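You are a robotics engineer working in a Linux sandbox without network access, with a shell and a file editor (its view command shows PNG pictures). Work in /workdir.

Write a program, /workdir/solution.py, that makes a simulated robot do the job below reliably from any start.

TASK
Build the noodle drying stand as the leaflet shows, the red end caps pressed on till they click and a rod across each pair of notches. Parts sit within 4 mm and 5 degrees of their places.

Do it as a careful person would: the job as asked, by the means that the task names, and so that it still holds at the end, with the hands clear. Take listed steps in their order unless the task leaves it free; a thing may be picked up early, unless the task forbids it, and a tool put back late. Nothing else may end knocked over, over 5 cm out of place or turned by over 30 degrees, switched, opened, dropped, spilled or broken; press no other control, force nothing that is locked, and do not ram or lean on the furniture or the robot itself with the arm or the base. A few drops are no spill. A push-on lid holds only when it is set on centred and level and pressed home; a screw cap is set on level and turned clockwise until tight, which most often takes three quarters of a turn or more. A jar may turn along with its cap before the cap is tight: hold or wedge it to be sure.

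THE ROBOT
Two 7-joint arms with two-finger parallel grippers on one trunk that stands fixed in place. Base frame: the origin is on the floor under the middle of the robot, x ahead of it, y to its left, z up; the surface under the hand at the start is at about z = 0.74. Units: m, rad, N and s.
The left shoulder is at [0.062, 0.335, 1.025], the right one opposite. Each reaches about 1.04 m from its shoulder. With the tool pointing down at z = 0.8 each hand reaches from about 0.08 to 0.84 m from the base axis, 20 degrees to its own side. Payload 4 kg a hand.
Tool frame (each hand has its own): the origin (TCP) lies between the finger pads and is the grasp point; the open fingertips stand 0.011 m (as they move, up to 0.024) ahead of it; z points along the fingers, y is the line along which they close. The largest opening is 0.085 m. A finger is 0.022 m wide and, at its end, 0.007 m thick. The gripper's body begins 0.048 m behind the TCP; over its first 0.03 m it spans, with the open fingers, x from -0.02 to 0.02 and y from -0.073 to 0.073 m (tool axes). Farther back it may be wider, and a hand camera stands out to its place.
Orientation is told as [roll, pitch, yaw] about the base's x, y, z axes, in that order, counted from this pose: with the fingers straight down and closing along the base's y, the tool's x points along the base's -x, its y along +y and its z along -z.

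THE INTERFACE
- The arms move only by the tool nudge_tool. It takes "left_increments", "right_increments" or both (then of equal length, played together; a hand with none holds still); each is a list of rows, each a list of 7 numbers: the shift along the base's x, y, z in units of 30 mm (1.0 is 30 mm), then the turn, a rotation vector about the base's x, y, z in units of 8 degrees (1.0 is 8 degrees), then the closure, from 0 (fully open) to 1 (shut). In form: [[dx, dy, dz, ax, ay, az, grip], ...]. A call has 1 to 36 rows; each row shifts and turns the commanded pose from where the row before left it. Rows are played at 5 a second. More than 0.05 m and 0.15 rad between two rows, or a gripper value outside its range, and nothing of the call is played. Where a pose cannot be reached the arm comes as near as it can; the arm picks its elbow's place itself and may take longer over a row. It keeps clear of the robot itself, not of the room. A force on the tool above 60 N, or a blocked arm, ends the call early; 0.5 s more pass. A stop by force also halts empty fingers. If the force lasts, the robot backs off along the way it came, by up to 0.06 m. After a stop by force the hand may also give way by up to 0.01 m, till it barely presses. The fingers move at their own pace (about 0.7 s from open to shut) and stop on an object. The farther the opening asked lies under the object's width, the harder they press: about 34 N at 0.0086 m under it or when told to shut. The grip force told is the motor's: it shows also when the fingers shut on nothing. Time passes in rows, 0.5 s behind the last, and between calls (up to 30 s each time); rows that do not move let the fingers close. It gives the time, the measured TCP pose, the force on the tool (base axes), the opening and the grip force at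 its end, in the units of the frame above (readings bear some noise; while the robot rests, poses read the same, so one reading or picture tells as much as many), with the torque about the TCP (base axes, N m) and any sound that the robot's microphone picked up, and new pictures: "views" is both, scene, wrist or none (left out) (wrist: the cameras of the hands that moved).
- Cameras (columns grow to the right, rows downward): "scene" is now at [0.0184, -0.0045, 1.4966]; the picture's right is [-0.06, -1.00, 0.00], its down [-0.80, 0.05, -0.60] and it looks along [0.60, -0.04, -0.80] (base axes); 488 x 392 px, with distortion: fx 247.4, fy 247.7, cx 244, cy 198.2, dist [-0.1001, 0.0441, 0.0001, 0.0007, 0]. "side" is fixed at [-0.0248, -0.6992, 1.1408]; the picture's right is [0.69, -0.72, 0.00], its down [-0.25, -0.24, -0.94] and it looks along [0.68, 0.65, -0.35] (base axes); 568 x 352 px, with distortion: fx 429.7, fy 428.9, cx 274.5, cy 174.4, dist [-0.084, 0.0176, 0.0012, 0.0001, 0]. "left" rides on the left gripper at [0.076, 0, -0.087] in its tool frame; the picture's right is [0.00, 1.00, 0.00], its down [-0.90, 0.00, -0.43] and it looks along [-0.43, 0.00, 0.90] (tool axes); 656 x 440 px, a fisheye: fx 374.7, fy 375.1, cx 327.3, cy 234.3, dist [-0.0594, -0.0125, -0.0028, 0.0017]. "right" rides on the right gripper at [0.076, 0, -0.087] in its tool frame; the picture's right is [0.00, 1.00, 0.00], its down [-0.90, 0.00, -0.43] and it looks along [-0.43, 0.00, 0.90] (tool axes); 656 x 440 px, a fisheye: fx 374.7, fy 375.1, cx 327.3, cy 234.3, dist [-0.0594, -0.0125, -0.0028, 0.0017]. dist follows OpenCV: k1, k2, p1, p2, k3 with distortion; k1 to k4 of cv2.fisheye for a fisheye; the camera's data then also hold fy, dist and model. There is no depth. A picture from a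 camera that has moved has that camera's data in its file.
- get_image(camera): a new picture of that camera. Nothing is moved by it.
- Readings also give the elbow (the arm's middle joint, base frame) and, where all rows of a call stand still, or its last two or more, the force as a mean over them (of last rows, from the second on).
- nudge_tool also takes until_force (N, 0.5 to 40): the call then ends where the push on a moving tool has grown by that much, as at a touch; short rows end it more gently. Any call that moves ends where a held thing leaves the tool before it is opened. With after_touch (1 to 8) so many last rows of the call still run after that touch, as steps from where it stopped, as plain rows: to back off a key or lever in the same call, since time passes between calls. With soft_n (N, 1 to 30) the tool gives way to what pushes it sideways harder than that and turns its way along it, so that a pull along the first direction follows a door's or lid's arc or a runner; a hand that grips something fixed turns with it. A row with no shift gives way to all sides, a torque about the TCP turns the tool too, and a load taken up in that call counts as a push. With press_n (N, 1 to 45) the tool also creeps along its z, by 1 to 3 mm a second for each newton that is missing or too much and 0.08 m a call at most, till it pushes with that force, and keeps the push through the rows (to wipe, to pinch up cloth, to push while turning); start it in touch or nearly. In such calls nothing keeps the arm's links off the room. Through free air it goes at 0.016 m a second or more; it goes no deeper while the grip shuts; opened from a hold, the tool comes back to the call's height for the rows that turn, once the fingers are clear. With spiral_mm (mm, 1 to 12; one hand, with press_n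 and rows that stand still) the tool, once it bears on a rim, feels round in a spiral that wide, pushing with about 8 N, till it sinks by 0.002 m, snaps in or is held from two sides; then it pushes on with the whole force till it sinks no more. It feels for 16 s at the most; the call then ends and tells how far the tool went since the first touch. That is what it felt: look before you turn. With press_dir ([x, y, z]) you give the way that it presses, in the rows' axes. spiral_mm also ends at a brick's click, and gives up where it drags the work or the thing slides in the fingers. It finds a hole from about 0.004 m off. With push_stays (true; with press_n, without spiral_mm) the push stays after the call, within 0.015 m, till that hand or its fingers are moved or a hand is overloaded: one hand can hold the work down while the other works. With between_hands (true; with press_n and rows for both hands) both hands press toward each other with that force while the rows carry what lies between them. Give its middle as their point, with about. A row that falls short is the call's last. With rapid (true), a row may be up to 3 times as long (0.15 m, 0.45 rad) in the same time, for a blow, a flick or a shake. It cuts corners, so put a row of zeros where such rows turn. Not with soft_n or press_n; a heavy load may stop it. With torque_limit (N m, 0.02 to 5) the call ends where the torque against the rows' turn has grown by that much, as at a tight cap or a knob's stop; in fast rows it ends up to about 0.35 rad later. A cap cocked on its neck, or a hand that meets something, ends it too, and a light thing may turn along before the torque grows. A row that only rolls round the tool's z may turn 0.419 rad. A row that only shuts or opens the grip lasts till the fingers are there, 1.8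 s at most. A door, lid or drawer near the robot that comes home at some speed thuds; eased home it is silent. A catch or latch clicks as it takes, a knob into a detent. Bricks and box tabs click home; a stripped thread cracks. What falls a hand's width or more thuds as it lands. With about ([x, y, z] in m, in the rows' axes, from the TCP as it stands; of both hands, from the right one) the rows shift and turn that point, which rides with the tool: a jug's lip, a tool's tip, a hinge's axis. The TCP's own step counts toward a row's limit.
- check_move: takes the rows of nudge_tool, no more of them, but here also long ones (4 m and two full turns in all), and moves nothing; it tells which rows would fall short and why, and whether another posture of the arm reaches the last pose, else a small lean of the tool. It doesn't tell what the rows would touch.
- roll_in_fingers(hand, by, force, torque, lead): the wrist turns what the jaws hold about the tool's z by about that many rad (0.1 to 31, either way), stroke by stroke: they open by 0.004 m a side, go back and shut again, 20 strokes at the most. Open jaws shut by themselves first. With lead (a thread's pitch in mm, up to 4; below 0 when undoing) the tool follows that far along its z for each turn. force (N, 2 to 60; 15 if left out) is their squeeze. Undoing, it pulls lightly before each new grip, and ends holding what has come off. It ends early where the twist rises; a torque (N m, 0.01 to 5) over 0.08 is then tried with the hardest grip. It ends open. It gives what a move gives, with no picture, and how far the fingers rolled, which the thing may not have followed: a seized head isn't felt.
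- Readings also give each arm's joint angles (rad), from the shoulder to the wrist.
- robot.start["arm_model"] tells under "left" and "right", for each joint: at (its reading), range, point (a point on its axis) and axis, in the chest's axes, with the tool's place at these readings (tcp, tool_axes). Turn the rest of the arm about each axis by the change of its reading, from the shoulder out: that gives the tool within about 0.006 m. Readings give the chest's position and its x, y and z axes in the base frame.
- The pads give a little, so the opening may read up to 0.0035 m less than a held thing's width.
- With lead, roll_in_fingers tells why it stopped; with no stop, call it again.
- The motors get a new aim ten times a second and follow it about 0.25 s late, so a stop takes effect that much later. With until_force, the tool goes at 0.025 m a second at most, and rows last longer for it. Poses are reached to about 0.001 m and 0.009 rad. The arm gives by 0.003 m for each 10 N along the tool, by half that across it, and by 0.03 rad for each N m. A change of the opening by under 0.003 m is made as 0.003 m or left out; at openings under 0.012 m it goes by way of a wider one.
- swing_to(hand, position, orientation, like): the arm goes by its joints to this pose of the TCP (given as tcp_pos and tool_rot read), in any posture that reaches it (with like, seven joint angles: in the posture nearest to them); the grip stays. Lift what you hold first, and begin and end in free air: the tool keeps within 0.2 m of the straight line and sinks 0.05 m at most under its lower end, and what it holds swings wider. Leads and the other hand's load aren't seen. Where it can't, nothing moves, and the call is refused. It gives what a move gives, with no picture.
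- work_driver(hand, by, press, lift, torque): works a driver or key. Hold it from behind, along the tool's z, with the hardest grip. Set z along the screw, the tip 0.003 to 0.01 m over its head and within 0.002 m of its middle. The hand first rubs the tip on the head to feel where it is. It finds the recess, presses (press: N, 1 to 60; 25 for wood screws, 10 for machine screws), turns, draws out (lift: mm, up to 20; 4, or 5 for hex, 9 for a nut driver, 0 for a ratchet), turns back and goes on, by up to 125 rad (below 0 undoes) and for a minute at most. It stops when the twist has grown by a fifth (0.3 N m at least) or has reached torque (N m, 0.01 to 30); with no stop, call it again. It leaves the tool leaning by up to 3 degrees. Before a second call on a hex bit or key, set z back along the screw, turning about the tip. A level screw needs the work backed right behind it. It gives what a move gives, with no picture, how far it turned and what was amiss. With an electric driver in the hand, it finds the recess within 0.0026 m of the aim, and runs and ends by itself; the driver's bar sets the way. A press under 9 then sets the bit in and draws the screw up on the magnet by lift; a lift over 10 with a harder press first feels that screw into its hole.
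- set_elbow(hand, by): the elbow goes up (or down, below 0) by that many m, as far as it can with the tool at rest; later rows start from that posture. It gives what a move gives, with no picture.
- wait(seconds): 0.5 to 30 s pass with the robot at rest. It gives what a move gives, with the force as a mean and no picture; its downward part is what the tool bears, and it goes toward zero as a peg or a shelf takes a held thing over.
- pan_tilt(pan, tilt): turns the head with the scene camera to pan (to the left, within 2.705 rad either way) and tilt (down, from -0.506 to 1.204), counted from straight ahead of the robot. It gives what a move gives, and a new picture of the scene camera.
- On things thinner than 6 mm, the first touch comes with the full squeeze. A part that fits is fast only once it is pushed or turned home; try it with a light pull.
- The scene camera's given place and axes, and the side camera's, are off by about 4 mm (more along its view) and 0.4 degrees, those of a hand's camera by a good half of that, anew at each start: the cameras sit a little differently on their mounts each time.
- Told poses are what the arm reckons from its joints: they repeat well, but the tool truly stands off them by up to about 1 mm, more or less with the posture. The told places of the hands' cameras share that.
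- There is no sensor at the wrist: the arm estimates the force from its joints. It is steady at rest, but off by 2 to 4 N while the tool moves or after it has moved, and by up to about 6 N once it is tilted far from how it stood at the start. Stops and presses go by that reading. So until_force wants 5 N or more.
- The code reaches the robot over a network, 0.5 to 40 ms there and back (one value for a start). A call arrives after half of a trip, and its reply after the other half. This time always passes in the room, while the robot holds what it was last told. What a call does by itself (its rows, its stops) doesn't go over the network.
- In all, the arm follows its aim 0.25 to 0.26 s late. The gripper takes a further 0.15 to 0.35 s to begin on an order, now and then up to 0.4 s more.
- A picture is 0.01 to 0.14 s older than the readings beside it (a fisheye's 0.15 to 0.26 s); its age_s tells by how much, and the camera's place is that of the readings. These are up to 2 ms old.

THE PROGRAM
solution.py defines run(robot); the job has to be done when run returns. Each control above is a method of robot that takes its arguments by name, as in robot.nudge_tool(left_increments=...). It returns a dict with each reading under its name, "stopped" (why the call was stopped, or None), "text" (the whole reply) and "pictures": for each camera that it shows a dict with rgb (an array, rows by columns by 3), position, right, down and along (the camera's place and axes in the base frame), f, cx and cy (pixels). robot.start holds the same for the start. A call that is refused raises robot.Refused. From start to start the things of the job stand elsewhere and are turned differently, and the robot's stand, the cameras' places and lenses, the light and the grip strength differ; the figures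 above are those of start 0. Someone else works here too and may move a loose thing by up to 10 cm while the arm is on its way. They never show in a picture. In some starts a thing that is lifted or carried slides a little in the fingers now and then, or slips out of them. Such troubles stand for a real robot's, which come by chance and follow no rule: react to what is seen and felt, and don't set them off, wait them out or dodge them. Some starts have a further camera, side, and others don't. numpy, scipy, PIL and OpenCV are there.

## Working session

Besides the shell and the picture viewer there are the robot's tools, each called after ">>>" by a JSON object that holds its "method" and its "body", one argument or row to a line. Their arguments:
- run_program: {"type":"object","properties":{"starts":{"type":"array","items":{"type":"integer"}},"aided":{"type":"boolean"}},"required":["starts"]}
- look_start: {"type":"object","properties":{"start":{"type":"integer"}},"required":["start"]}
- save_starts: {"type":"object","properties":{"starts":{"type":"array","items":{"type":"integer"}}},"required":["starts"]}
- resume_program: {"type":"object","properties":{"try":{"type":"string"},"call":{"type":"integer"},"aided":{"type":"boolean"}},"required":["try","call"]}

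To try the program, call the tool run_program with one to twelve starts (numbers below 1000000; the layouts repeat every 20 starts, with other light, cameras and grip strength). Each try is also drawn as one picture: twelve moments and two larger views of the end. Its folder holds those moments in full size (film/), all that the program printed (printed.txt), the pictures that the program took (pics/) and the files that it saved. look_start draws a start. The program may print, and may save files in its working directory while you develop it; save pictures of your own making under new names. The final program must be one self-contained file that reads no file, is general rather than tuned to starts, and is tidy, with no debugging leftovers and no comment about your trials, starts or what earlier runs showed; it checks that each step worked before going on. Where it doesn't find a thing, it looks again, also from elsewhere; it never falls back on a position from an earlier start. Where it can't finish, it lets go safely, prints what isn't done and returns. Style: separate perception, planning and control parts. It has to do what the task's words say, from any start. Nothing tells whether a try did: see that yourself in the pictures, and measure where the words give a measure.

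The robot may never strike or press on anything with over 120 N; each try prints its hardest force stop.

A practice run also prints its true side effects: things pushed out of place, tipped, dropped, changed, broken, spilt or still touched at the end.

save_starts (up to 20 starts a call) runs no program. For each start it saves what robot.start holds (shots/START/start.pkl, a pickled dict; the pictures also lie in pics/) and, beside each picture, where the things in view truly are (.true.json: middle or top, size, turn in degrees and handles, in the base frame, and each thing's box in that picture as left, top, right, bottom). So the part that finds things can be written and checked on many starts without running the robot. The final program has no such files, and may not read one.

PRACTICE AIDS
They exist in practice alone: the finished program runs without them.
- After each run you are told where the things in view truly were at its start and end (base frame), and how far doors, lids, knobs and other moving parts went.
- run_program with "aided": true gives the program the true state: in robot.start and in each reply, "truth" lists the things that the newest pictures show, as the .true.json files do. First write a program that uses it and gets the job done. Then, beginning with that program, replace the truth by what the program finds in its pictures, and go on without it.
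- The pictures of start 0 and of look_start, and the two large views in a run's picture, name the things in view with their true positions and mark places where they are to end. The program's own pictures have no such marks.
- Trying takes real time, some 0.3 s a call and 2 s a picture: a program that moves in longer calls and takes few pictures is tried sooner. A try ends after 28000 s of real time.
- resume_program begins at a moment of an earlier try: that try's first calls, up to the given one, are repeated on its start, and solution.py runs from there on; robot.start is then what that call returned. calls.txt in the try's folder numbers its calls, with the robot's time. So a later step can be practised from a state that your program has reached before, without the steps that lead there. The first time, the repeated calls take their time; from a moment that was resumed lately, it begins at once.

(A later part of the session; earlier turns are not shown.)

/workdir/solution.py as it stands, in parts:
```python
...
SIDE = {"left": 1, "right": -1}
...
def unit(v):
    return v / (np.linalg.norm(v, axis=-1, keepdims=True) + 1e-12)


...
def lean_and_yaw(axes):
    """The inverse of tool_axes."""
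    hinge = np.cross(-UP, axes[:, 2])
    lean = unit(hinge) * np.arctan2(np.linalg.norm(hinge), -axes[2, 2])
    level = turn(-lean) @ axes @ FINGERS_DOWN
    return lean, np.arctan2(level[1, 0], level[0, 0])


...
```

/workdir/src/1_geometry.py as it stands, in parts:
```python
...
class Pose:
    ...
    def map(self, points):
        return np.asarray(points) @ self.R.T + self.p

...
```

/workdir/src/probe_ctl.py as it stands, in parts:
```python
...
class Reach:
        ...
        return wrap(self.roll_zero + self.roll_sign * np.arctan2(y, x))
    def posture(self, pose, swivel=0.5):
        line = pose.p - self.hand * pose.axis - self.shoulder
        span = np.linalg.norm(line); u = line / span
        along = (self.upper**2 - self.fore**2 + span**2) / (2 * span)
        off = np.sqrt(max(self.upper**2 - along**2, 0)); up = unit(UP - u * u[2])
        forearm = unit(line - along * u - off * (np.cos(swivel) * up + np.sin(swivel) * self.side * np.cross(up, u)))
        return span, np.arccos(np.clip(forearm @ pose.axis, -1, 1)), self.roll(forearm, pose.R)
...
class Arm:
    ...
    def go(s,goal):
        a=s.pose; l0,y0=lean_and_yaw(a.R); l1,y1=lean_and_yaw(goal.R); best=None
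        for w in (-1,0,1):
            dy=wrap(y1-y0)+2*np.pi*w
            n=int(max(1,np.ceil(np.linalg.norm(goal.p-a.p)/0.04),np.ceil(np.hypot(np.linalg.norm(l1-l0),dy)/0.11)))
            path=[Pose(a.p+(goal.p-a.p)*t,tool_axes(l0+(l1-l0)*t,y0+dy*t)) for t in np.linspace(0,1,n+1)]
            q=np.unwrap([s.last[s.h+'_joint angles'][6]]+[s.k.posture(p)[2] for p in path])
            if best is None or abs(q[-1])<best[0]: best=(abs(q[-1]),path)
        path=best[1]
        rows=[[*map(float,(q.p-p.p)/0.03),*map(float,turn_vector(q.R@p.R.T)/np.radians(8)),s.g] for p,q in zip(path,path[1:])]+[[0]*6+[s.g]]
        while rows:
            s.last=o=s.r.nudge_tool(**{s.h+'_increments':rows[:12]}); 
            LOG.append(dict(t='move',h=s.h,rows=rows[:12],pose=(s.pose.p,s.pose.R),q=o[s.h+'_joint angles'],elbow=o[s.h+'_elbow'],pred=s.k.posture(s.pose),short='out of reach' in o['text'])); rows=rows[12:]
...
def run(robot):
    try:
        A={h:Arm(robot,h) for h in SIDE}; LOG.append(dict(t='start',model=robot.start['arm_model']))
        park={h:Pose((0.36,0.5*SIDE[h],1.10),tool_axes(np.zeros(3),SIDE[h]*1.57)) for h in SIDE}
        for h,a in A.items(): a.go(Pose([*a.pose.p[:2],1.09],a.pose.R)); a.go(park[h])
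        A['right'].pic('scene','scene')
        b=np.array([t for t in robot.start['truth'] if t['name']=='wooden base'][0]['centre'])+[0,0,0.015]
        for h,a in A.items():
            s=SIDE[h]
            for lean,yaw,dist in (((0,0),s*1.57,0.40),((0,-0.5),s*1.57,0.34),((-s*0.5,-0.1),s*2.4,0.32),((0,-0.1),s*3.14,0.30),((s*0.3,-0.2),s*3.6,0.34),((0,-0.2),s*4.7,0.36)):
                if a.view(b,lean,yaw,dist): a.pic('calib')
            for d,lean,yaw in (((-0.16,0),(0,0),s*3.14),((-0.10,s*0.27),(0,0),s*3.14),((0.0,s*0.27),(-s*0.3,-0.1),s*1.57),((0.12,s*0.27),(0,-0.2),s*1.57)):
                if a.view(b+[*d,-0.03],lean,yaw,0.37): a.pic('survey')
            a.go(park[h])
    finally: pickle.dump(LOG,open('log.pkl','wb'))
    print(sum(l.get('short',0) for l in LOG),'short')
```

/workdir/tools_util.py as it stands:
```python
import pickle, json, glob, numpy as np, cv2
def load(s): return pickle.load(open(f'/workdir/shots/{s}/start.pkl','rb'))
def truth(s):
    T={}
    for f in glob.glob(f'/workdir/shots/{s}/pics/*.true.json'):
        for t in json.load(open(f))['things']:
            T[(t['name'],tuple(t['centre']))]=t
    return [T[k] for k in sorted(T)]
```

>>> {"method": "run_program", "body": {
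  "starts": [2,6,8,11,15],
  "aided": true
}}

```text
start 2: the program crashed; ended at 11 s after 7 calls; force stops 0; side effects: none; picture: runs/011_start2/film.png
truly, at the start (base frame, m): wooden base middle [0.628, 0.004, 0.755], turned -91.0 degrees; post middle [0.708, -0.287, 0.831], turned -90.0 degrees; post middle [0.653, -0.287, 0.831], turned -90.0 degrees; post middle [0.598, -0.287, 0.831], turned -90.0 degrees; post middle [0.543, -0.287, 0.831], turned -90.0 degrees; notched rail middle [0.508, 0.011, 0.75], turned -86.0 degrees; notched rail middle [0.452, -0.008, 0.75], turned -87.0 degrees; noodle rod middle [0.583, 0.184, 0.758], turned -90.0 degrees; noodle rod middle [0.583, 0.22, 0.758], turned -90.0 degrees; noodle rod middle [0.583, 0.256, 0.758], turned -90.0 degrees; noodle rod middle [0.583, 0.29, 0.758], turned -90.0 degrees; noodle rod middle [0.583, 0.328, 0.758], turned -90.0 degrees; noodle rod middle [0.56, 0.402, 0.746], turned -91.0 degrees; red end cap middle [0.651, -0.224, 0.751], turned -32.0 degrees; red end cap middle [0.599, -0.178, 0.751], turned 57.0 degrees; red end cap middle [0.55, -0.187, 0.751], turned -89.0 degrees
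truly, at the end (base frame, m): wooden base middle [0.628, 0.004, 0.755], turned -91.0 degrees; post middle [0.708, -0.287, 0.831], turned -90.0 degrees; post middle [0.653, -0.287, 0.831], turned -90.0 degrees; post middle [0.598, -0.287, 0.831], turned -90.0 degrees; post middle [0.543, -0.287, 0.831], turned -90.0 degrees; notched rail middle [0.508, 0.011, 0.75], turned -86.0 degrees; notched rail middle [0.452, -0.008, 0.75], turned -87.0 degrees; noodle rod middle [0.583, 0.184, 0.758], turned -90.0 degrees; noodle rod middle [0.583, 0.22, 0.758], turned -90.0 degrees; noodle rod middle [0.583, 0.256, 0.758], turned -90.0 degrees; noodle rod middle [0.583, 0.29, 0.758], turned -90.0 degrees; noodle rod middle [0.583, 0.328, 0.758], turned -90.0 degrees; noodle rod middle [0.56, 0.402, 0.746], turned -91.0 degrees; red end cap middle [0.651, -0.224, 0.751], turned -32.0 degrees; red end cap middle [0.599, -0.178, 0.751], turned 57.0 degrees; red end cap middle [0.55, -0.187, 0.751], turned -89.0 degrees
Traceback (most recent call last):
  File "solution.py", line 317, in run
    A['right'].pic('scene','scene')
    ~~~~~~~~~~~~~~^^^^^^^^^^^^^^^^^
  File "solution.py", line 301, in pic
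    LOG.append(dict(t='pic',tag=tag,cam=cam or s.h,pic=d,pose=(s.pose.p,s.pose.R),w=o[s.h+'_grip_width'],truth=o.get('truth')))
                                                                                    ~^^^^^^^^^^^^^^^^^^^
KeyError: 'right_grip_width'

start 6: the program crashed; ended at 25 s after 11 calls; force stops 0; side effects: none; picture: runs/011_start6/film.png
truly, at the start (base frame, m): wooden base middle [0.433, -0.133, 0.755], turned -92.0 degrees; post middle [0.508, -0.437, 0.831], turned -90.0 degrees; post middle [0.453, -0.437, 0.831], turned -90.0 degrees; post middle [0.398, -0.437, 0.831], turned -90.0 degrees; post middle [0.343, -0.437, 0.831], turned -90.0 degrees; notched rail middle [0.314, -0.157, 0.75], turned -88.0 degrees; notched rail middle [0.246, -0.19, 0.75], turned -88.0 degrees; noodle rod middle [0.383, 0.034, 0.758], turned -90.0 degrees; noodle rod middle [0.39, 0.07, 0.758], turned -90.0 degrees; noodle rod middle [0.404, 0.106, 0.758], turned -89.0 degrees; noodle rod middle [0.383, 0.14, 0.758], turned -90.0 degrees; noodle rod middle [0.374, 0.175, 0.758], turned -90.0 degrees; noodle rod middle [0.387, 0.261, 0.746], turned -85.0 degrees; red end cap middle [0.429, -0.37, 0.751], turned -22.0 degrees; red end cap middle [0.394, -0.325, 0.751], turned -113.0 degrees; red end cap middle [0.34, -0.352, 0.751], turned -101.0 degrees
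truly, at the end (base frame, m): wooden base middle [0.433, -0.133, 0.755], turned -92.0 degrees; post middle [0.508, -0.437, 0.831], turned -90.0 degrees; post middle [0.453, -0.437, 0.831], turned -90.0 degrees; post middle [0.398, -0.437, 0.831], turned -90.0 degrees; post middle [0.343, -0.437, 0.831], turned -90.0 degrees; notched rail middle [0.314, -0.157, 0.75], turned -88.0 degrees; notched rail middle [0.246, -0.19, 0.75], turned -88.0 degrees; noodle rod middle [0.383, 0.034, 0.758], turned -90.0 degrees; noodle rod middle [0.39, 0.07, 0.758], turned -90.0 degrees; noodle rod middle [0.404, 0.106, 0.758], turned -89.0 degrees; noodle rod middle [0.383, 0.14, 0.758], turned -90.0 degrees; noodle rod middle [0.374, 0.175, 0.758], turned -90.0 degrees; noodle rod middle [0.387, 0.261, 0.746], turned -85.0 degrees; red end cap middle [0.429, -0.37, 0.751], turned -22.0 degrees; red end cap middle [0.394, -0.325, 0.751], turned -113.0 degrees; red end cap middle [0.34, -0.352, 0.751], turned -101.0 degrees
Traceback (most recent call last):
  File "solution.py", line 317, in run
    A['right'].pic('scene','scene')
    ~~~~~~~~~~~~~~^^^^^^^^^^^^^^^^^
  File "solution.py", line 301, in pic
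    LOG.append(dict(t='pic',tag=tag,cam=cam or s.h,pic=d,pose=(s.pose.p,s.pose.R),w=o[s.h+'_grip_width'],truth=o.get('truth')))
                                                                                    ~^^^^^^^^^^^^^^^^^^^
KeyError: 'right_grip_width'

start 8: the program crashed; ended at 11 s after 7 calls; force stops 0; side effects: none; picture: runs/011_start8/film.png
truly, at the start (base frame, m): wooden base middle [0.536, -0.169, 0.755], turned -90.0 degrees; post middle [0.608, -0.437, 0.831], turned -90.0 degrees; post middle [0.553, -0.437, 0.831], turned -90.0 degrees; post middle [0.498, -0.437, 0.831], turned -90.0 degrees; post middle [0.443, -0.437, 0.831], turned -90.0 degrees; notched rail middle [0.408, -0.155, 0.75], turned -87.0 degrees; notched rail middle [0.34, -0.135, 0.75], turned -92.0 degrees; noodle rod middle [0.483, 0.034, 0.758], turned -90.0 degrees; noodle rod middle [0.474, 0.069, 0.758], turned -89.0 degrees; noodle rod middle [0.483, 0.106, 0.758], turned -90.0 degrees; noodle rod middle [0.483, 0.14, 0.758], turned -90.0 degrees; noodle rod middle [0.483, 0.178, 0.758], turned -90.0 degrees; noodle rod middle [0.458, 0.255, 0.746], turned -74.0 degrees; red end cap middle [0.624, -0.375, 0.751], turned -102.0 degrees; red end cap middle [0.556, -0.374, 0.751], turned -88.0 degrees; red end cap middle [0.383, -0.336, 0.751], turned -94.0 degrees
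truly, at the end (base frame, m): wooden base middle [0.536, -0.169, 0.755], turned -90.0 degrees; post middle [0.608, -0.437, 0.831], turned -90.0 degrees; post middle [0.553, -0.437, 0.831], turned -90.0 degrees; post middle [0.498, -0.437, 0.831], turned -90.0 degrees; post middle [0.443, -0.437, 0.831], turned -90.0 degrees; notched rail middle [0.408, -0.155, 0.75], turned -87.0 degrees; notched rail middle [0.34, -0.135, 0.75], turned -92.0 degrees; noodle rod middle [0.483, 0.034, 0.758], turned -90.0 degrees; noodle rod middle [0.474, 0.069, 0.758], turned -89.0 degrees; noodle rod middle [0.483, 0.106, 0.758], turned -90.0 degrees; noodle rod middle [0.483, 0.14, 0.758], turned -90.0 degrees; noodle rod middle [0.483, 0.178, 0.758], turned -90.0 degrees; noodle rod middle [0.458, 0.255, 0.746], turned -74.0 degrees; red end cap middle [0.624, -0.375, 0.751], turned -102.0 degrees; red end cap middle [0.556, -0.374, 0.751], turned -88.0 degrees; red end cap middle [0.383, -0.336, 0.751], turned -94.0 degrees
Traceback (most recent call last):
  File "solution.py", line 317, in run
    A['right'].pic('scene','scene')
    ~~~~~~~~~~~~~~^^^^^^^^^^^^^^^^^
  File "solution.py", line 301, in pic
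    LOG.append(dict(t='pic',tag=tag,cam=cam or s.h,pic=d,pose=(s.pose.p,s.pose.R),w=o[s.h+'_grip_width'],truth=o.get('truth')))
                                                                                    ~^^^^^^^^^^^^^^^^^^^
KeyError: 'right_grip_width'

start 11: the program crashed; ended at 10 s after 7 calls; force stops 0; side effects: none; picture: runs/011_start11/film.png
truly, at the start (base frame, m): wooden base middle [0.538, 0.066, 0.755], turned -93.0 degrees; post middle [0.608, -0.237, 0.831], turned -90.0 degrees; post middle [0.553, -0.237, 0.831], turned -90.0 degrees; post middle [0.498, -0.237, 0.831], turned -90.0 degrees; post middle [0.443, -0.237, 0.831], turned -90.0 degrees; notched rail middle [0.399, 0.045, 0.75], turned -90.0 degrees; notched rail middle [0.344, 0.048, 0.75], turned -93.0 degrees; noodle rod middle [0.483, 0.234, 0.758], turned -90.0 degrees; noodle rod middle [0.483, 0.27, 0.758], turned -90.0 degrees; noodle rod middle [0.483, 0.306, 0.758], turned -90.0 degrees; noodle rod middle [0.492, 0.342, 0.758], turned -90.0 degrees; noodle rod middle [0.481, 0.376, 0.758], turned -90.0 degrees; noodle rod middle [0.494, 0.457, 0.746], turned -93.0 degrees; red end cap middle [0.57, -0.183, 0.751], turned -100.0 degrees; red end cap middle [0.479, -0.128, 0.751], turned 31.0 degrees; red end cap middle [0.346, -0.139, 0.751], turned 7.0 degrees
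truly, at the end (base frame, m): wooden base middle [0.538, 0.066, 0.755], turned -93.0 degrees; post middle [0.608, -0.237, 0.831], turned -90.0 degrees; post middle [0.553, -0.237, 0.831], turned -90.0 degrees; post middle [0.498, -0.237, 0.831], turned -90.0 degrees; post middle [0.443, -0.237, 0.831], turned -90.0 degrees; notched rail middle [0.399, 0.045, 0.75], turned -90.0 degrees; notched rail middle [0.344, 0.048, 0.75], turned -93.0 degrees; noodle rod middle [0.483, 0.234, 0.758], turned -90.0 degrees; noodle rod middle [0.483, 0.27, 0.758], turned -90.0 degrees; noodle rod middle [0.483, 0.306, 0.758], turned -90.0 degrees; noodle rod middle [0.492, 0.342, 0.758], turned -90.0 degrees; noodle rod middle [0.481, 0.376, 0.758], turned -90.0 degrees; noodle rod middle [0.494, 0.457, 0.746], turned -93.0 degrees; red end cap middle [0.57, -0.183, 0.751], turned -100.0 degrees; red end cap middle [0.479, -0.128, 0.751], turned 31.0 degrees; red end cap middle [0.346, -0.139, 0.751], turned 7.0 degrees
Traceback (most recent call last):
  File "solution.py", line 317, in run
    A['right'].pic('scene','scene')
    ~~~~~~~~~~~~~~^^^^^^^^^^^^^^^^^
  File "solution.py", line 301, in pic
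    LOG.append(dict(t='pic',tag=tag,cam=cam or s.h,pic=d,pose=(s.pose.p,s.pose.R),w=o[s.h+'_grip_width'],truth=o.get('truth')))
                                                                                    ~^^^^^^^^^^^^^^^^^^^
KeyError: 'right_grip_width'

start 15: the program crashed; ended at 25 s after 11 calls; force stops 0; side effects: none; picture: runs/011_start15/film.png
truly, at the start (base frame, m): wooden base middle [0.481, -0.137, 0.755], turned -89.0 degrees; post middle [0.558, -0.437, 0.831], turned -90.0 degrees; post middle [0.503, -0.437, 0.831], turned -90.0 degrees; post middle [0.448, -0.437, 0.831], turned -90.0 degrees; post middle [0.393, -0.437, 0.831], turned -90.0 degrees; notched rail middle [0.353, -0.27, 0.75], turned -90.0 degrees; notched rail middle [0.3, -0.069, 0.75], turned -85.0 degrees; noodle rod middle [0.433, 0.034, 0.758], turned -90.0 degrees; noodle rod middle [0.447, 0.07, 0.758], turned -91.0 degrees; noodle rod middle [0.433, 0.106, 0.758], turned -90.0 degrees; noodle rod middle [0.433, 0.14, 0.758], turned -90.0 degrees; noodle rod middle [0.433, 0.178, 0.758], turned -90.0 degrees; noodle rod middle [0.372, 0.24, 0.746], turned -91.0 degrees; red end cap middle [0.671, -0.414, 0.751], turned -97.0 degrees; red end cap middle [0.514, -0.346, 0.751], turned 87.0 degrees; red end cap middle [0.433, -0.373, 0.751], turned 14.0 degrees
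truly, at the end (base frame, m): wooden base middle [0.481, -0.137, 0.755], turned -89.0 degrees; post middle [0.558, -0.437, 0.831], turned -90.0 degrees; post middle [0.503, -0.437, 0.831], turned -90.0 degrees; post middle [0.448, -0.437, 0.831], turned -90.0 degrees; post middle [0.393, -0.437, 0.831], turned -90.0 degrees; notched rail middle [0.353, -0.27, 0.75], turned -90.0 degrees; notched rail middle [0.3, -0.069, 0.75], turned -85.0 degrees; noodle rod middle [0.433, 0.034, 0.758], turned -90.0 degrees; noodle rod middle [0.447, 0.07, 0.758], turned -91.0 degrees; noodle rod middle [0.433, 0.106, 0.758], turned -90.0 degrees; noodle rod middle [0.433, 0.14, 0.758], turned -90.0 degrees; noodle rod middle [0.433, 0.178, 0.758], turned -90.0 degrees; noodle rod middle [0.372, 0.24, 0.746], turned -91.0 degrees; red end cap middle [0.671, -0.414, 0.751], turned -97.0 degrees; red end cap middle [0.514, -0.346, 0.751], turned 87.0 degrees; red end cap middle [0.433, -0.373, 0.751], turned 14.0 degrees
Traceback (most recent call last):
  File "solution.py", line 317, in run
    A['right'].pic('scene','scene')
    ~~~~~~~~~~~~~~^^^^^^^^^^^^^^^^^
  File "solution.py", line 301, in pic
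    LOG.append(dict(t='pic',tag=tag,cam=cam or s.h,pic=d,pose=(s.pose.p,s.pose.R),w=o[s.h+'_grip_width'],truth=o.get('truth')))
                                                                                    ~^^^^^^^^^^^^^^^^^^^
KeyError: 'right_grip_width'
```

```bash
cd /workdir; sed -i "s/w=o\[s.h+'_grip_width'\]/w=s.last[s.h+'_grip_width']/" src/probe_ctl.py; cat > jl.py <<'E'
import sys,pickle,numpy as np
import solution as S
from tools_util import load
for r in sys.argv[1:]:
    L=pickle.load(open(r+'/log.pkl','rb')); print(r)
    for l in L:
        if l['t']!='move': continue
        side=S.SIDE[l['h']]; sh=np.array([0.06,0.333*side,1.025]); p,R=l['pose']; w=p-0.3095*R[:,2]; u=S.unit(w-sh); up=S.unit(S.UP-u*u[2]); e=np.array(l['elbow'])-sh
        lean,yaw=S.lean_and_yaw(R)
        print(l['h'][0],np.round(p,2),'lean',np.round(lean[:2],1),'yaw %.1f'%yaw,'sw %.2f'%np.arctan2(e@np.cross(up,u)*side,e@up),np.round(l['q'],1),np.round(l['pred'],2),'SHORT' if l['short'] else '')
E
python jl.py runs/011_start2 runs/011_start6
```

```text
runs/011_start2
l [0.48 0.26 1.09] lean [-0. -0.] yaw -0.0 sw 1.09 [ 2.4 -0.7  1.4  1.4  0.8  1.8  2.3] [0.56 1.53 2.65] 
l [0.38 0.45 1.1 ] lean [-0.  0.] yaw 1.3 sw 0.83 [ 1.6 -0.5  1.4  1.6  0.5  1.6  1.6] [0.51 1.52 1.88] 
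l [0.36 0.5  1.1 ] lean [ 0. -0.] yaw 1.6 sw 0.78 [ 1.5 -0.5  1.4  1.6  0.5  1.6  1.5] [0.52 1.52 1.71] 
r [ 0.5  -0.2   1.09] lean [ 0. -0.] yaw 0.0 sw 0.55 [-0.3  0.5 -1.   1.2  0.4  1.6  2.5] [0.6  1.58 2.54] 
r [ 0.39 -0.44  1.1 ] lean [ 0. -0.] yaw -1.3 sw 0.11 [-0.9  0.1 -0.7  1.6  0.1  1.5  2.1] [0.52 1.52 1.82] 
r [ 0.36 -0.5   1.1 ] lean [ 0. -0.] yaw -1.6 sw 0.09 [-1.   0.1 -0.6  1.6  0.1  1.5  2. ] [0.51 1.52 1.7 ] 
runs/011_start6
l [0.38 0.03 1.09] lean [-0. -0.] yaw -0.0 sw 0.05 [ 0.7  0.3 -0.1  1.4  0.   1.5  2.4] [0.58 1.55 2.03] 
l [0.36 0.4  1.1 ] lean [-0. -0.] yaw 1.3 sw 0.01 [ 0.1 -0.   0.4  1.7  0.   1.4  2.1] [0.49 1.51 1.73] 
l [0.36 0.5  1.1 ] lean [-0. -0.] yaw 1.6 sw -0.05 [-0.   0.1  0.5  1.6 -0.   1.5  2.1] [0.51 1.53 1.7 ] 
r [ 0.47 -0.42  1.06] lean [ 0. -0.] yaw 1.3 sw -0.26 [ 0.3  0.3  0.8  1.5 -0.2  1.4 -1.4] [ 0.54  1.44 -2.  ] 
r [ 0.47 -0.42  1.07] lean [ 0. -0.] yaw 2.6 sw -0.15 [ 0.2  0.3  0.5  1.5 -0.1  1.4 -0.2] [ 0.54  1.46 -0.69] 
r [ 0.47 -0.42  1.08] lean [-0. -0.] yaw -2.4 sw -0.07 [-0.   0.3  0.3  1.5 -0.1  1.4  1. ] [0.55 1.49 0.61] 
r [ 0.47 -0.42  1.08] lean [ 0. -0.] yaw -1.1 sw -0.02 [-0.1  0.2  0.1  1.5 -0.   1.4  2.3] [0.55 1.5  1.91] 
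r [ 0.47 -0.42  1.09] lean [0. 0.] yaw 0.0 sw 0.42 [-0.9  0.4 -1.   1.4  0.3  1.5  3.1] [0.56 1.53 3.  ] 
r [ 0.38 -0.48  1.1 ] lean [0. 0.] yaw -1.2 sw 0.14 [-1.   0.2 -0.7  1.6  0.1  1.5  2.2] [0.52 1.53 1.95] 
r [ 0.36 -0.5   1.1 ] lean [ 0. -0.] yaw -1.6 sw 0.09 [-1.1  0.1 -0.6  1.6  0.1  1.5  2. ] [0.51 1.53 1.7 ] 
```

```bash
cd /workdir; sed -i "s/s.k.posture(p)\[2\] for p in path/s.k.posture(p,0.2)[2] for p in path/; s/def posture(self, pose, swivel=0.5)/def posture(self, pose, swivel=0.2)/; s/a.go(Pose(\[\*a.pose.p\[:2\],1.09\],a.pose.R)); a.go(park\[h\])/a.go(Pose([*a.pose.p[:2],1.09],tool_axes(np.zeros(3),-0.3*np.sign(a.last[h+'_joint angles'][6])*-SIDE[h]))); a.go(park[h])/" src/probe_ctl.py; cat src/1_geometry.py src/probe_ctl.py > solution.py; grep -n "1.09" solution.py
```

```text
316:        for h,a in A.items(): a.go(Pose([*a.pose.p[:2],1.09],tool_axes(np.zeros(3),-0.3*np.sign(a.last[h+'_joint angles'][6])*-SIDE[h]))); a.go(park[h])
```

>>> {"method": "run_program", "body": {
  "starts": [2,6,8,11,15],
  "aided": true
}}

```text
start 2: the program ran to its end; ended at 71 s after 55 calls; force stops 0; side effects: none; picture: runs/012_start2/film.png
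truly, at the start (base frame, m): wooden base middle [0.628, 0.004, 0.755], turned -91.0 degrees; post middle [0.708, -0.287, 0.831], turned -90.0 degrees; post middle [0.653, -0.287, 0.831], turned -90.0 degrees; post middle [0.598, -0.287, 0.831], turned -90.0 degrees; post middle [0.543, -0.287, 0.831], turned -90.0 degrees; notched rail middle [0.508, 0.011, 0.75], turned -86.0 degrees; notched rail middle [0.452, -0.008, 0.75], turned -87.0 degrees; noodle rod middle [0.583, 0.184, 0.758], turned -90.0 degrees; noodle rod middle [0.583, 0.22, 0.758], turned -90.0 degrees; noodle rod middle [0.583, 0.256, 0.758], turned -90.0 degrees; noodle rod middle [0.583, 0.29, 0.758], turned -90.0 degrees; noodle rod middle [0.583, 0.328, 0.758], turned -90.0 degrees; noodle rod middle [0.56, 0.402, 0.746], turned -91.0 degrees; red end cap middle [0.651, -0.224, 0.751], turned -32.0 degrees; red end cap middle [0.599, -0.178, 0.751], turned 57.0 degrees; red end cap middle [0.55, -0.187, 0.751], turned -89.0 degrees
truly, at the end (base frame, m): wooden base middle [0.628, 0.004, 0.755], turned -91.0 degrees; post middle [0.708, -0.287, 0.831], turned -90.0 degrees; post middle [0.653, -0.287, 0.831], turned -90.0 degrees; post middle [0.598, -0.287, 0.831], turned -90.0 degrees; post middle [0.543, -0.287, 0.831], turned -90.0 degrees; notched rail middle [0.508, 0.011, 0.75], turned -86.0 degrees; notched rail middle [0.452, -0.008, 0.75], turned -87.0 degrees; noodle rod middle [0.583, 0.184, 0.758], turned -90.0 degrees; noodle rod middle [0.583, 0.22, 0.758], turned -90.0 degrees; noodle rod middle [0.583, 0.256, 0.758], turned -90.0 degrees; noodle rod middle [0.583, 0.29, 0.758], turned -90.0 degrees; noodle rod middle [0.583, 0.328, 0.758], turned -90.0 degrees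; noodle rod middle [0.56, 0.402, 0.746], turned -91.0 degrees; red end cap middle [0.651, -0.224, 0.751], turned -32.0 degrees; red end cap middle [0.599, -0.178, 0.751], turned 57.0 degrees; red end cap middle [0.55, -0.187, 0.751], turned -89.0 degrees
6 short

start 6: the program ran to its end; ended at 80 s after 55 calls; force stops 0; side effects: none; picture: runs/012_start6/film.png
truly, at the start (base frame, m): wooden base middle [0.433, -0.133, 0.755], turned -92.0 degrees; post middle [0.508, -0.437, 0.831], turned -90.0 degrees; post middle [0.453, -0.437, 0.831], turned -90.0 degrees; post middle [0.398, -0.437, 0.831], turned -90.0 degrees; post middle [0.343, -0.437, 0.831], turned -90.0 degrees; notched rail middle [0.314, -0.157, 0.75], turned -88.0 degrees; notched rail middle [0.246, -0.19, 0.75], turned -88.0 degrees; noodle rod middle [0.383, 0.034, 0.758], turned -90.0 degrees; noodle rod middle [0.39, 0.07, 0.758], turned -90.0 degrees; noodle rod middle [0.404, 0.106, 0.758], turned -89.0 degrees; noodle rod middle [0.383, 0.14, 0.758], turned -90.0 degrees; noodle rod middle [0.374, 0.175, 0.758], turned -90.0 degrees; noodle rod middle [0.387, 0.261, 0.746], turned -85.0 degrees; red end cap middle [0.429, -0.37, 0.751], turned -22.0 degrees; red end cap middle [0.394, -0.325, 0.751], turned -113.0 degrees; red end cap middle [0.34, -0.352, 0.751], turned -101.0 degrees
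truly, at the end (base frame, m): wooden base middle [0.433, -0.133, 0.755], turned -92.0 degrees; post middle [0.508, -0.437, 0.831], turned -90.0 degrees; post middle [0.453, -0.437, 0.831], turned -90.0 degrees; post middle [0.398, -0.437, 0.831], turned -90.0 degrees; post middle [0.343, -0.437, 0.831], turned -90.0 degrees; notched rail middle [0.314, -0.157, 0.75], turned -88.0 degrees; notched rail middle [0.246, -0.19, 0.75], turned -88.0 degrees; noodle rod middle [0.383, 0.034, 0.758], turned -90.0 degrees; noodle rod middle [0.39, 0.07, 0.758], turned -90.0 degrees; noodle rod middle [0.404, 0.106, 0.758], turned -89.0 degrees; noodle rod middle [0.383, 0.14, 0.758], turned -90.0 degrees; noodle rod middle [0.374, 0.175, 0.758], turned -90.0 degrees; noodle rod middle [0.387, 0.261, 0.746], turned -85.0 degrees; red end cap middle [0.429, -0.37, 0.751], turned -22.0 degrees; red end cap middle [0.394, -0.325, 0.751], turned -113.0 degrees; red end cap middle [0.34, -0.352, 0.751], turned -101.0 degrees
0 short

start 8: the program ran to its end; ended at 75 s after 55 calls; force stops 0; side effects: none; picture: runs/012_start8/film.png
truly, at the start (base frame, m): wooden base middle [0.536, -0.169, 0.755], turned -90.0 degrees; post middle [0.608, -0.437, 0.831], turned -90.0 degrees; post middle [0.553, -0.437, 0.831], turned -90.0 degrees; post middle [0.498, -0.437, 0.831], turned -90.0 degrees; post middle [0.443, -0.437, 0.831], turned -90.0 degrees; notched rail middle [0.408, -0.155, 0.75], turned -87.0 degrees; notched rail middle [0.34, -0.135, 0.75], turned -92.0 degrees; noodle rod middle [0.483, 0.034, 0.758], turned -90.0 degrees; noodle rod middle [0.474, 0.069, 0.758], turned -89.0 degrees; noodle rod middle [0.483, 0.106, 0.758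], turned -90.0 degrees; noodle rod middle [0.483, 0.14, 0.758], turned -90.0 degrees; noodle rod middle [0.483, 0.178, 0.758], turned -90.0 degrees; noodle rod middle [0.458, 0.255, 0.746], turned -74.0 degrees; red end cap middle [0.624, -0.375, 0.751], turned -102.0 degrees; red end cap middle [0.556, -0.374, 0.751], turned -88.0 degrees; red end cap middle [0.383, -0.336, 0.751], turned -94.0 degrees
truly, at the end (base frame, m): wooden base middle [0.536, -0.169, 0.755], turned -90.0 degrees; post middle [0.608, -0.437, 0.831], turned -90.0 degrees; post middle [0.553, -0.437, 0.831], turned -90.0 degrees; post middle [0.498, -0.437, 0.831], turned -90.0 degrees; post middle [0.443, -0.437, 0.831], turned -90.0 degrees; notched rail middle [0.408, -0.155, 0.75], turned -87.0 degrees; notched rail middle [0.34, -0.135, 0.75], turned -92.0 degrees; noodle rod middle [0.483, 0.034, 0.758], turned -90.0 degrees; noodle rod middle [0.474, 0.069, 0.758], turned -89.0 degrees; noodle rod middle [0.483, 0.106, 0.758], turned -90.0 degrees; noodle rod middle [0.483, 0.14, 0.758], turned -90.0 degrees; noodle rod middle [0.483, 0.178, 0.758], turned -90.0 degrees; noodle rod middle [0.458, 0.255, 0.746], turned -74.0 degrees; red end cap middle [0.624, -0.375, 0.751], turned -102.0 degrees; red end cap middle [0.556, -0.374, 0.751], turned -88.0 degrees; red end cap middle [0.383, -0.336, 0.751], turned -94.0 degrees
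0 short

start 11: the program ran to its end; ended at 75 s after 55 calls; force stops 0; side effects: none; picture: runs/012_start11/film.png
truly, at the start (base frame, m): wooden base middle [0.538, 0.066, 0.755], turned -93.0 degrees; post middle [0.608, -0.237, 0.831], turned -90.0 degrees; post middle [0.553, -0.237, 0.831], turned -90.0 degrees; post middle [0.498, -0.237, 0.831], turned -90.0 degrees; post middle [0.443, -0.237, 0.831], turned -90.0 degrees; notched rail middle [0.399, 0.045, 0.75], turned -90.0 degrees; notched rail middle [0.344, 0.048, 0.75], turned -93.0 degrees; noodle rod middle [0.483, 0.234, 0.758], turned -90.0 degrees; noodle rod middle [0.483, 0.27, 0.758], turned -90.0 degrees; noodle rod middle [0.483, 0.306, 0.758], turned -90.0 degrees; noodle rod middle [0.492, 0.342, 0.758], turned -90.0 degrees; noodle rod middle [0.481, 0.376, 0.758], turned -90.0 degrees; noodle rod middle [0.494, 0.457, 0.746], turned -93.0 degrees; red end cap middle [0.57, -0.183, 0.751], turned -100.0 degrees; red end cap middle [0.479, -0.128, 0.751], turned 31.0 degrees; red end cap middle [0.346, -0.139, 0.751], turned 7.0 degrees
truly, at the end (base frame, m): wooden base middle [0.538, 0.066, 0.755], turned -93.0 degrees; post middle [0.608, -0.237, 0.831], turned -90.0 degrees; post middle [0.553, -0.237, 0.831], turned -90.0 degrees; post middle [0.498, -0.237, 0.831], turned -90.0 degrees; post middle [0.443, -0.237, 0.831], turned -90.0 degrees; notched rail middle [0.399, 0.045, 0.75], turned -90.0 degrees; notched rail middle [0.344, 0.048, 0.75], turned -93.0 degrees; noodle rod middle [0.483, 0.234, 0.758], turned -90.0 degrees; noodle rod middle [0.483, 0.27, 0.758], turned -90.0 degrees; noodle rod middle [0.483, 0.306, 0.758],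 turned -90.0 degrees; noodle rod middle [0.492, 0.342, 0.758], turned -90.0 degrees; noodle rod middle [0.481, 0.376, 0.758], turned -90.0 degrees; noodle rod middle [0.494, 0.457, 0.746], turned -93.0 degrees; red end cap middle [0.57, -0.183, 0.751], turned -100.0 degrees; red end cap middle [0.479, -0.128, 0.751], turned 31.0 degrees; red end cap middle [0.346, -0.139, 0.751], turned 7.0 degrees
0 short

start 15: the program ran to its end; ended at 83 s after 56 calls; force stops 0; side effects: none; picture: runs/012_start15/film.png
truly, at the start (base frame, m): wooden base middle [0.481, -0.137, 0.755], turned -89.0 degrees; post middle [0.558, -0.437, 0.831], turned -90.0 degrees; post middle [0.503, -0.437, 0.831], turned -90.0 degrees; post middle [0.448, -0.437, 0.831], turned -90.0 degrees; post middle [0.393, -0.437, 0.831], turned -90.0 degrees; notched rail middle [0.353, -0.27, 0.75], turned -90.0 degrees; notched rail middle [0.3, -0.069, 0.75], turned -85.0 degrees; noodle rod middle [0.433, 0.034, 0.758], turned -90.0 degrees; noodle rod middle [0.447, 0.07, 0.758], turned -91.0 degrees; noodle rod middle [0.433, 0.106, 0.758], turned -90.0 degrees; noodle rod middle [0.433, 0.14, 0.758], turned -90.0 degrees; noodle rod middle [0.433, 0.178, 0.758], turned -90.0 degrees; noodle rod middle [0.372, 0.24, 0.746], turned -91.0 degrees; red end cap middle [0.671, -0.414, 0.751], turned -97.0 degrees; red end cap middle [0.514, -0.346, 0.751], turned 87.0 degrees; red end cap middle [0.433, -0.373, 0.751], turned 14.0 degrees
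truly, at the end (base frame, m): wooden base middle [0.481, -0.137, 0.755], turned -89.0 degrees; post middle [0.558, -0.437, 0.831], turned -90.0 degrees; post middle [0.503, -0.437, 0.831], turned -90.0 degrees; post middle [0.448, -0.437, 0.831], turned -90.0 degrees; post middle [0.393, -0.437, 0.831], turned -90.0 degrees; notched rail middle [0.353, -0.27, 0.75], turned -90.0 degrees; notched rail middle [0.3, -0.069, 0.75], turned -85.0 degrees; noodle rod middle [0.433, 0.034, 0.758], turned -90.0 degrees; noodle rod middle [0.447, 0.07, 0.758], turned -91.0 degrees; noodle rod middle [0.433, 0.106, 0.758], turned -90.0 degrees; noodle rod middle [0.433, 0.14, 0.758], turned -90.0 degrees; noodle rod middle [0.433, 0.178, 0.758], turned -90.0 degrees; noodle rod middle [0.372, 0.24, 0.746], turned -91.0 degrees; red end cap middle [0.671, -0.414, 0.751], turned -97.0 degrees; red end cap middle [0.514, -0.346, 0.751], turned 87.0 degrees; red end cap middle [0.433, -0.373, 0.751], turned 14.0 degrees
0 short
```

```bash
cd /workdir; python jl.py runs/012_start2 | tail -n +7 | cut -c1-130
cat > show.py <<'E'
import sys,pickle,cv2,numpy as np
def pics(run):
    L=[l for l in pickle.load(open(run+'/log.pkl','rb')) if l.get('t','pic')=='pic']
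    for l in L:
        if l['pic']['rgb'].ndim<3: l['pic']['rgb']=cv2.imdecode(l['pic']['rgb'],1)
    return L
def montage(ims,cols=3,out='tmp/a.png'):
    ims=list(ims)
    while len(ims)%cols: ims.append(0*ims[0])
    cv2.imwrite(out,np.vstack([np.hstack(ims[i:i+cols]) for i in range(0,len(ims),cols)]))
if __name__=='__main__':
    L=pics(sys.argv[1])
    if len(sys.argv)==2:
        print(' | '.join(f"{i} {l['tag']}" for i,l in enumerate(L))); sys.exit()
    ims=[]
    for i in map(int,sys.argv[2:]):
        im=cv2.resize(L[i]['pic']['rgb'][...,::-1],(656,440)); cv2.putText(im,f"{i} {L[i]['tag']}",(5,18),0,0.6,(0,255,255),1); ims.append(im)
    montage(ims)
E
python show.py runs/012_start2 0 1 3 7 8 9 11 18 20
```

```text
r [ 0.36 -0.5   1.1 ] lean [0. 0.] yaw -1.6 sw 0.08 [-1.   0.1 -0.5  1.6  0.1  1.5  2. ] [0.52 1.48 1.92] 
l [0.56 0.1  1.08] lean [-0.1 -0.1] yaw 1.6 sw 0.75 [ 3.  -0.7  2.   1.1  0.6  1.5  0.8] [0.63 1.43 1.06] 
l [0.58 0.06 1.08] lean [-0.1 -0.1] yaw 1.6 sw 1.20 [ 3.1 -0.9  1.6  1.   1.   1.7  0.6] [0.65 1.46 1.03] SHORT
l [0.53 0.02 1.01] lean [-0.  -0.4] yaw 1.6 sw 1.11 [ 3.1 -0.9  1.6  1.6  1.3  1.5  0.1] [0.53 0.96 0.55] SHORT
l [0.6  0.12 0.97] lean [-0.5 -0.1] yaw 2.4 sw 1.47 [ 2.6 -1.2  1.4  1.5  1.   1.3 -0.2] [0.56 0.98 0.76] 
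l [0.59 0.03 0.98] lean [-0.1 -0.1] yaw 3.0 sw 1.28 [ 3.1 -1.1  1.6  1.2  1.1  1.6 -0.9] [ 0.62  1.19 -0.4 ] SHORT
l [0.59 0.03 0.98] lean [-0.1 -0.1] yaw 3.0 sw 1.28 [ 3.1 -1.1  1.6  1.2  1.1  1.6 -0.9] [ 0.62  1.19 -0.4 ] SHORT
l [0.6  0.03 0.98] lean [-0.1 -0.1] yaw 3.0 sw 1.23 [ 3.1 -1.1  1.7  1.2  1.1  1.5 -1. ] [ 0.62  1.18 -0.46] SHORT
l [0.59 0.03 0.99] lean [-0.1 -0.2] yaw -2.8 sw 1.25 [ 3.1 -1.   1.6  1.2  1.2  1.5 -1.5] [ 0.61  1.13 -0.95] 
l [0.59 0.03 0.99] lean [-0.1 -0.2] yaw -2.8 sw 1.29 [ 3.1 -1.1  1.6  1.2  1.2  1.6 -1.5] [ 0.61  1.13 -0.95] SHORT
l [0.53 0.27 1.02] lean [ 0. -0.] yaw -3.1 sw 1.34 [ 2.5 -1.   1.4  1.5  1.   1.8 -0.9] [ 0.56  1.31 -0.25] 
l [0.59 0.34 1.  ] lean [-0.2 -0.1] yaw 1.9 sw 1.73 [ 2.4 -1.2  1.2  1.4  1.2  1.8  0.5] [0.58 1.23 1.38] 
l [0.6  0.35 1.  ] lean [-0.3 -0.1] yaw 1.6 sw 1.76 [ 2.3 -1.3  1.2  1.3  1.2  1.8  0.9] [0.59 1.24 1.78] 
l [0.69 0.27 1.01] lean [ 0.  -0.2] yaw 1.6 sw 1.50 [ 2.7 -1.1  1.4  1.1  1.4  1.7  0.9] [0.64 1.25 1.37] 
l [0.36 0.5  1.1 ] lean [0. 0.] yaw 1.6 sw 1.18 [ 1.6 -0.8  1.2  1.6  0.7  1.8  1.2] [0.52 1.47 1.95] 
r [ 0.56 -0.09  1.08] lean [ 0.1 -0.1] yaw -1.6 sw 0.47 [ 0.1  0.6 -0.7  1.1  0.3  1.5  0.9] [0.64 1.45 1.05] 
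r [ 0.6  -0.02  1.07] lean [ 0.1 -0.1] yaw -1.6 sw 0.52 [ 0.3  0.8 -0.6  0.8  0.4  1.6  0.9] [0.68 1.54 1.  ] 
r [ 0.51 -0.    0.99] lean [ 0.  -0.5] yaw -1.6 sw 0.20 [ 0.6  0.4 -0.4  1.6  0.7  0.9  0.3] [0.51 0.88 0.27] 
r [ 0.6  -0.12  0.97] lean [ 0.5 -0.1] yaw -2.4 sw 0.42 [-0.2  0.7 -0.6  1.4 -0.1  0.9  0.5] [0.56 0.97 0.72] 
r [0.59 0.   0.97] lean [-0.  -0.1] yaw -3.1 sw 0.13 [ 0.5  0.8 -0.1  0.9  0.2  1.3 -0.7] [ 0.66  1.36 -0.68] 
r [0.55 0.05 1.  ] lean [-0.2 -0.3] yaw 2.7 sw -0.03 [ 0.9  0.8  0.1  1.   0.3  1.4 -1.3] [ 0.66  1.45 -1.42] 
r [0.58 0.   1.03] lean [-0.  -0.2] yaw 1.6 sw -0.13 [ 0.7  0.6  0.2  1.  -0.   1.3 -2.1] [ 0.65  1.35 -2.31] 
r [0.49 0.   1.02] lean [ 0. -0.] yaw 2.8 sw 0.07 [ 0.6  0.6 -0.1  1.2  0.1  1.4 -1. ] [ 0.62  1.4  -1.1 ] 
r [0.47 0.   1.02] lean [-0. -0.] yaw -3.1 sw 0.12 [ 0.6  0.6 -0.2  1.2  0.1  1.4 -0.7] [ 0.61  1.41 -0.81] 
r [ 0.53 -0.27  1.01] lean [0. 0.] yaw -3.1 sw 0.07 [ 0.1  0.4 -0.1  1.4  0.   1.3 -0.2] [ 0.56  1.31 -0.28] 
r [ 0.59 -0.33  1.01] lean [ 0.2 -0.1] yaw -1.9 sw 0.28 [-0.4  0.6 -0.4  1.3 -0.   1.2  1.3] [0.58 1.24 1.34] 
r [ 0.6  -0.35  1.  ] lean [ 0.3 -0.1] yaw -1.6 sw 0.36 [-0.5  0.6 -0.5  1.3 -0.   1.2  1.6] [0.59 1.24 1.74] 
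r [ 0.69 -0.26  1.01] lean [-0.  -0.2] yaw -1.6 sw 0.29 [-0.1  0.7 -0.4  1.   0.3  1.3  1.3] [0.64 1.26 1.35] 
r [ 0.36 -0.5   1.1 ] lean [0. 0.] yaw -1.6 sw 0.05 [-0.8  0.1 -0.3  1.6  0.   1.5  2.1] [0.52 1.48 1.93] 
```

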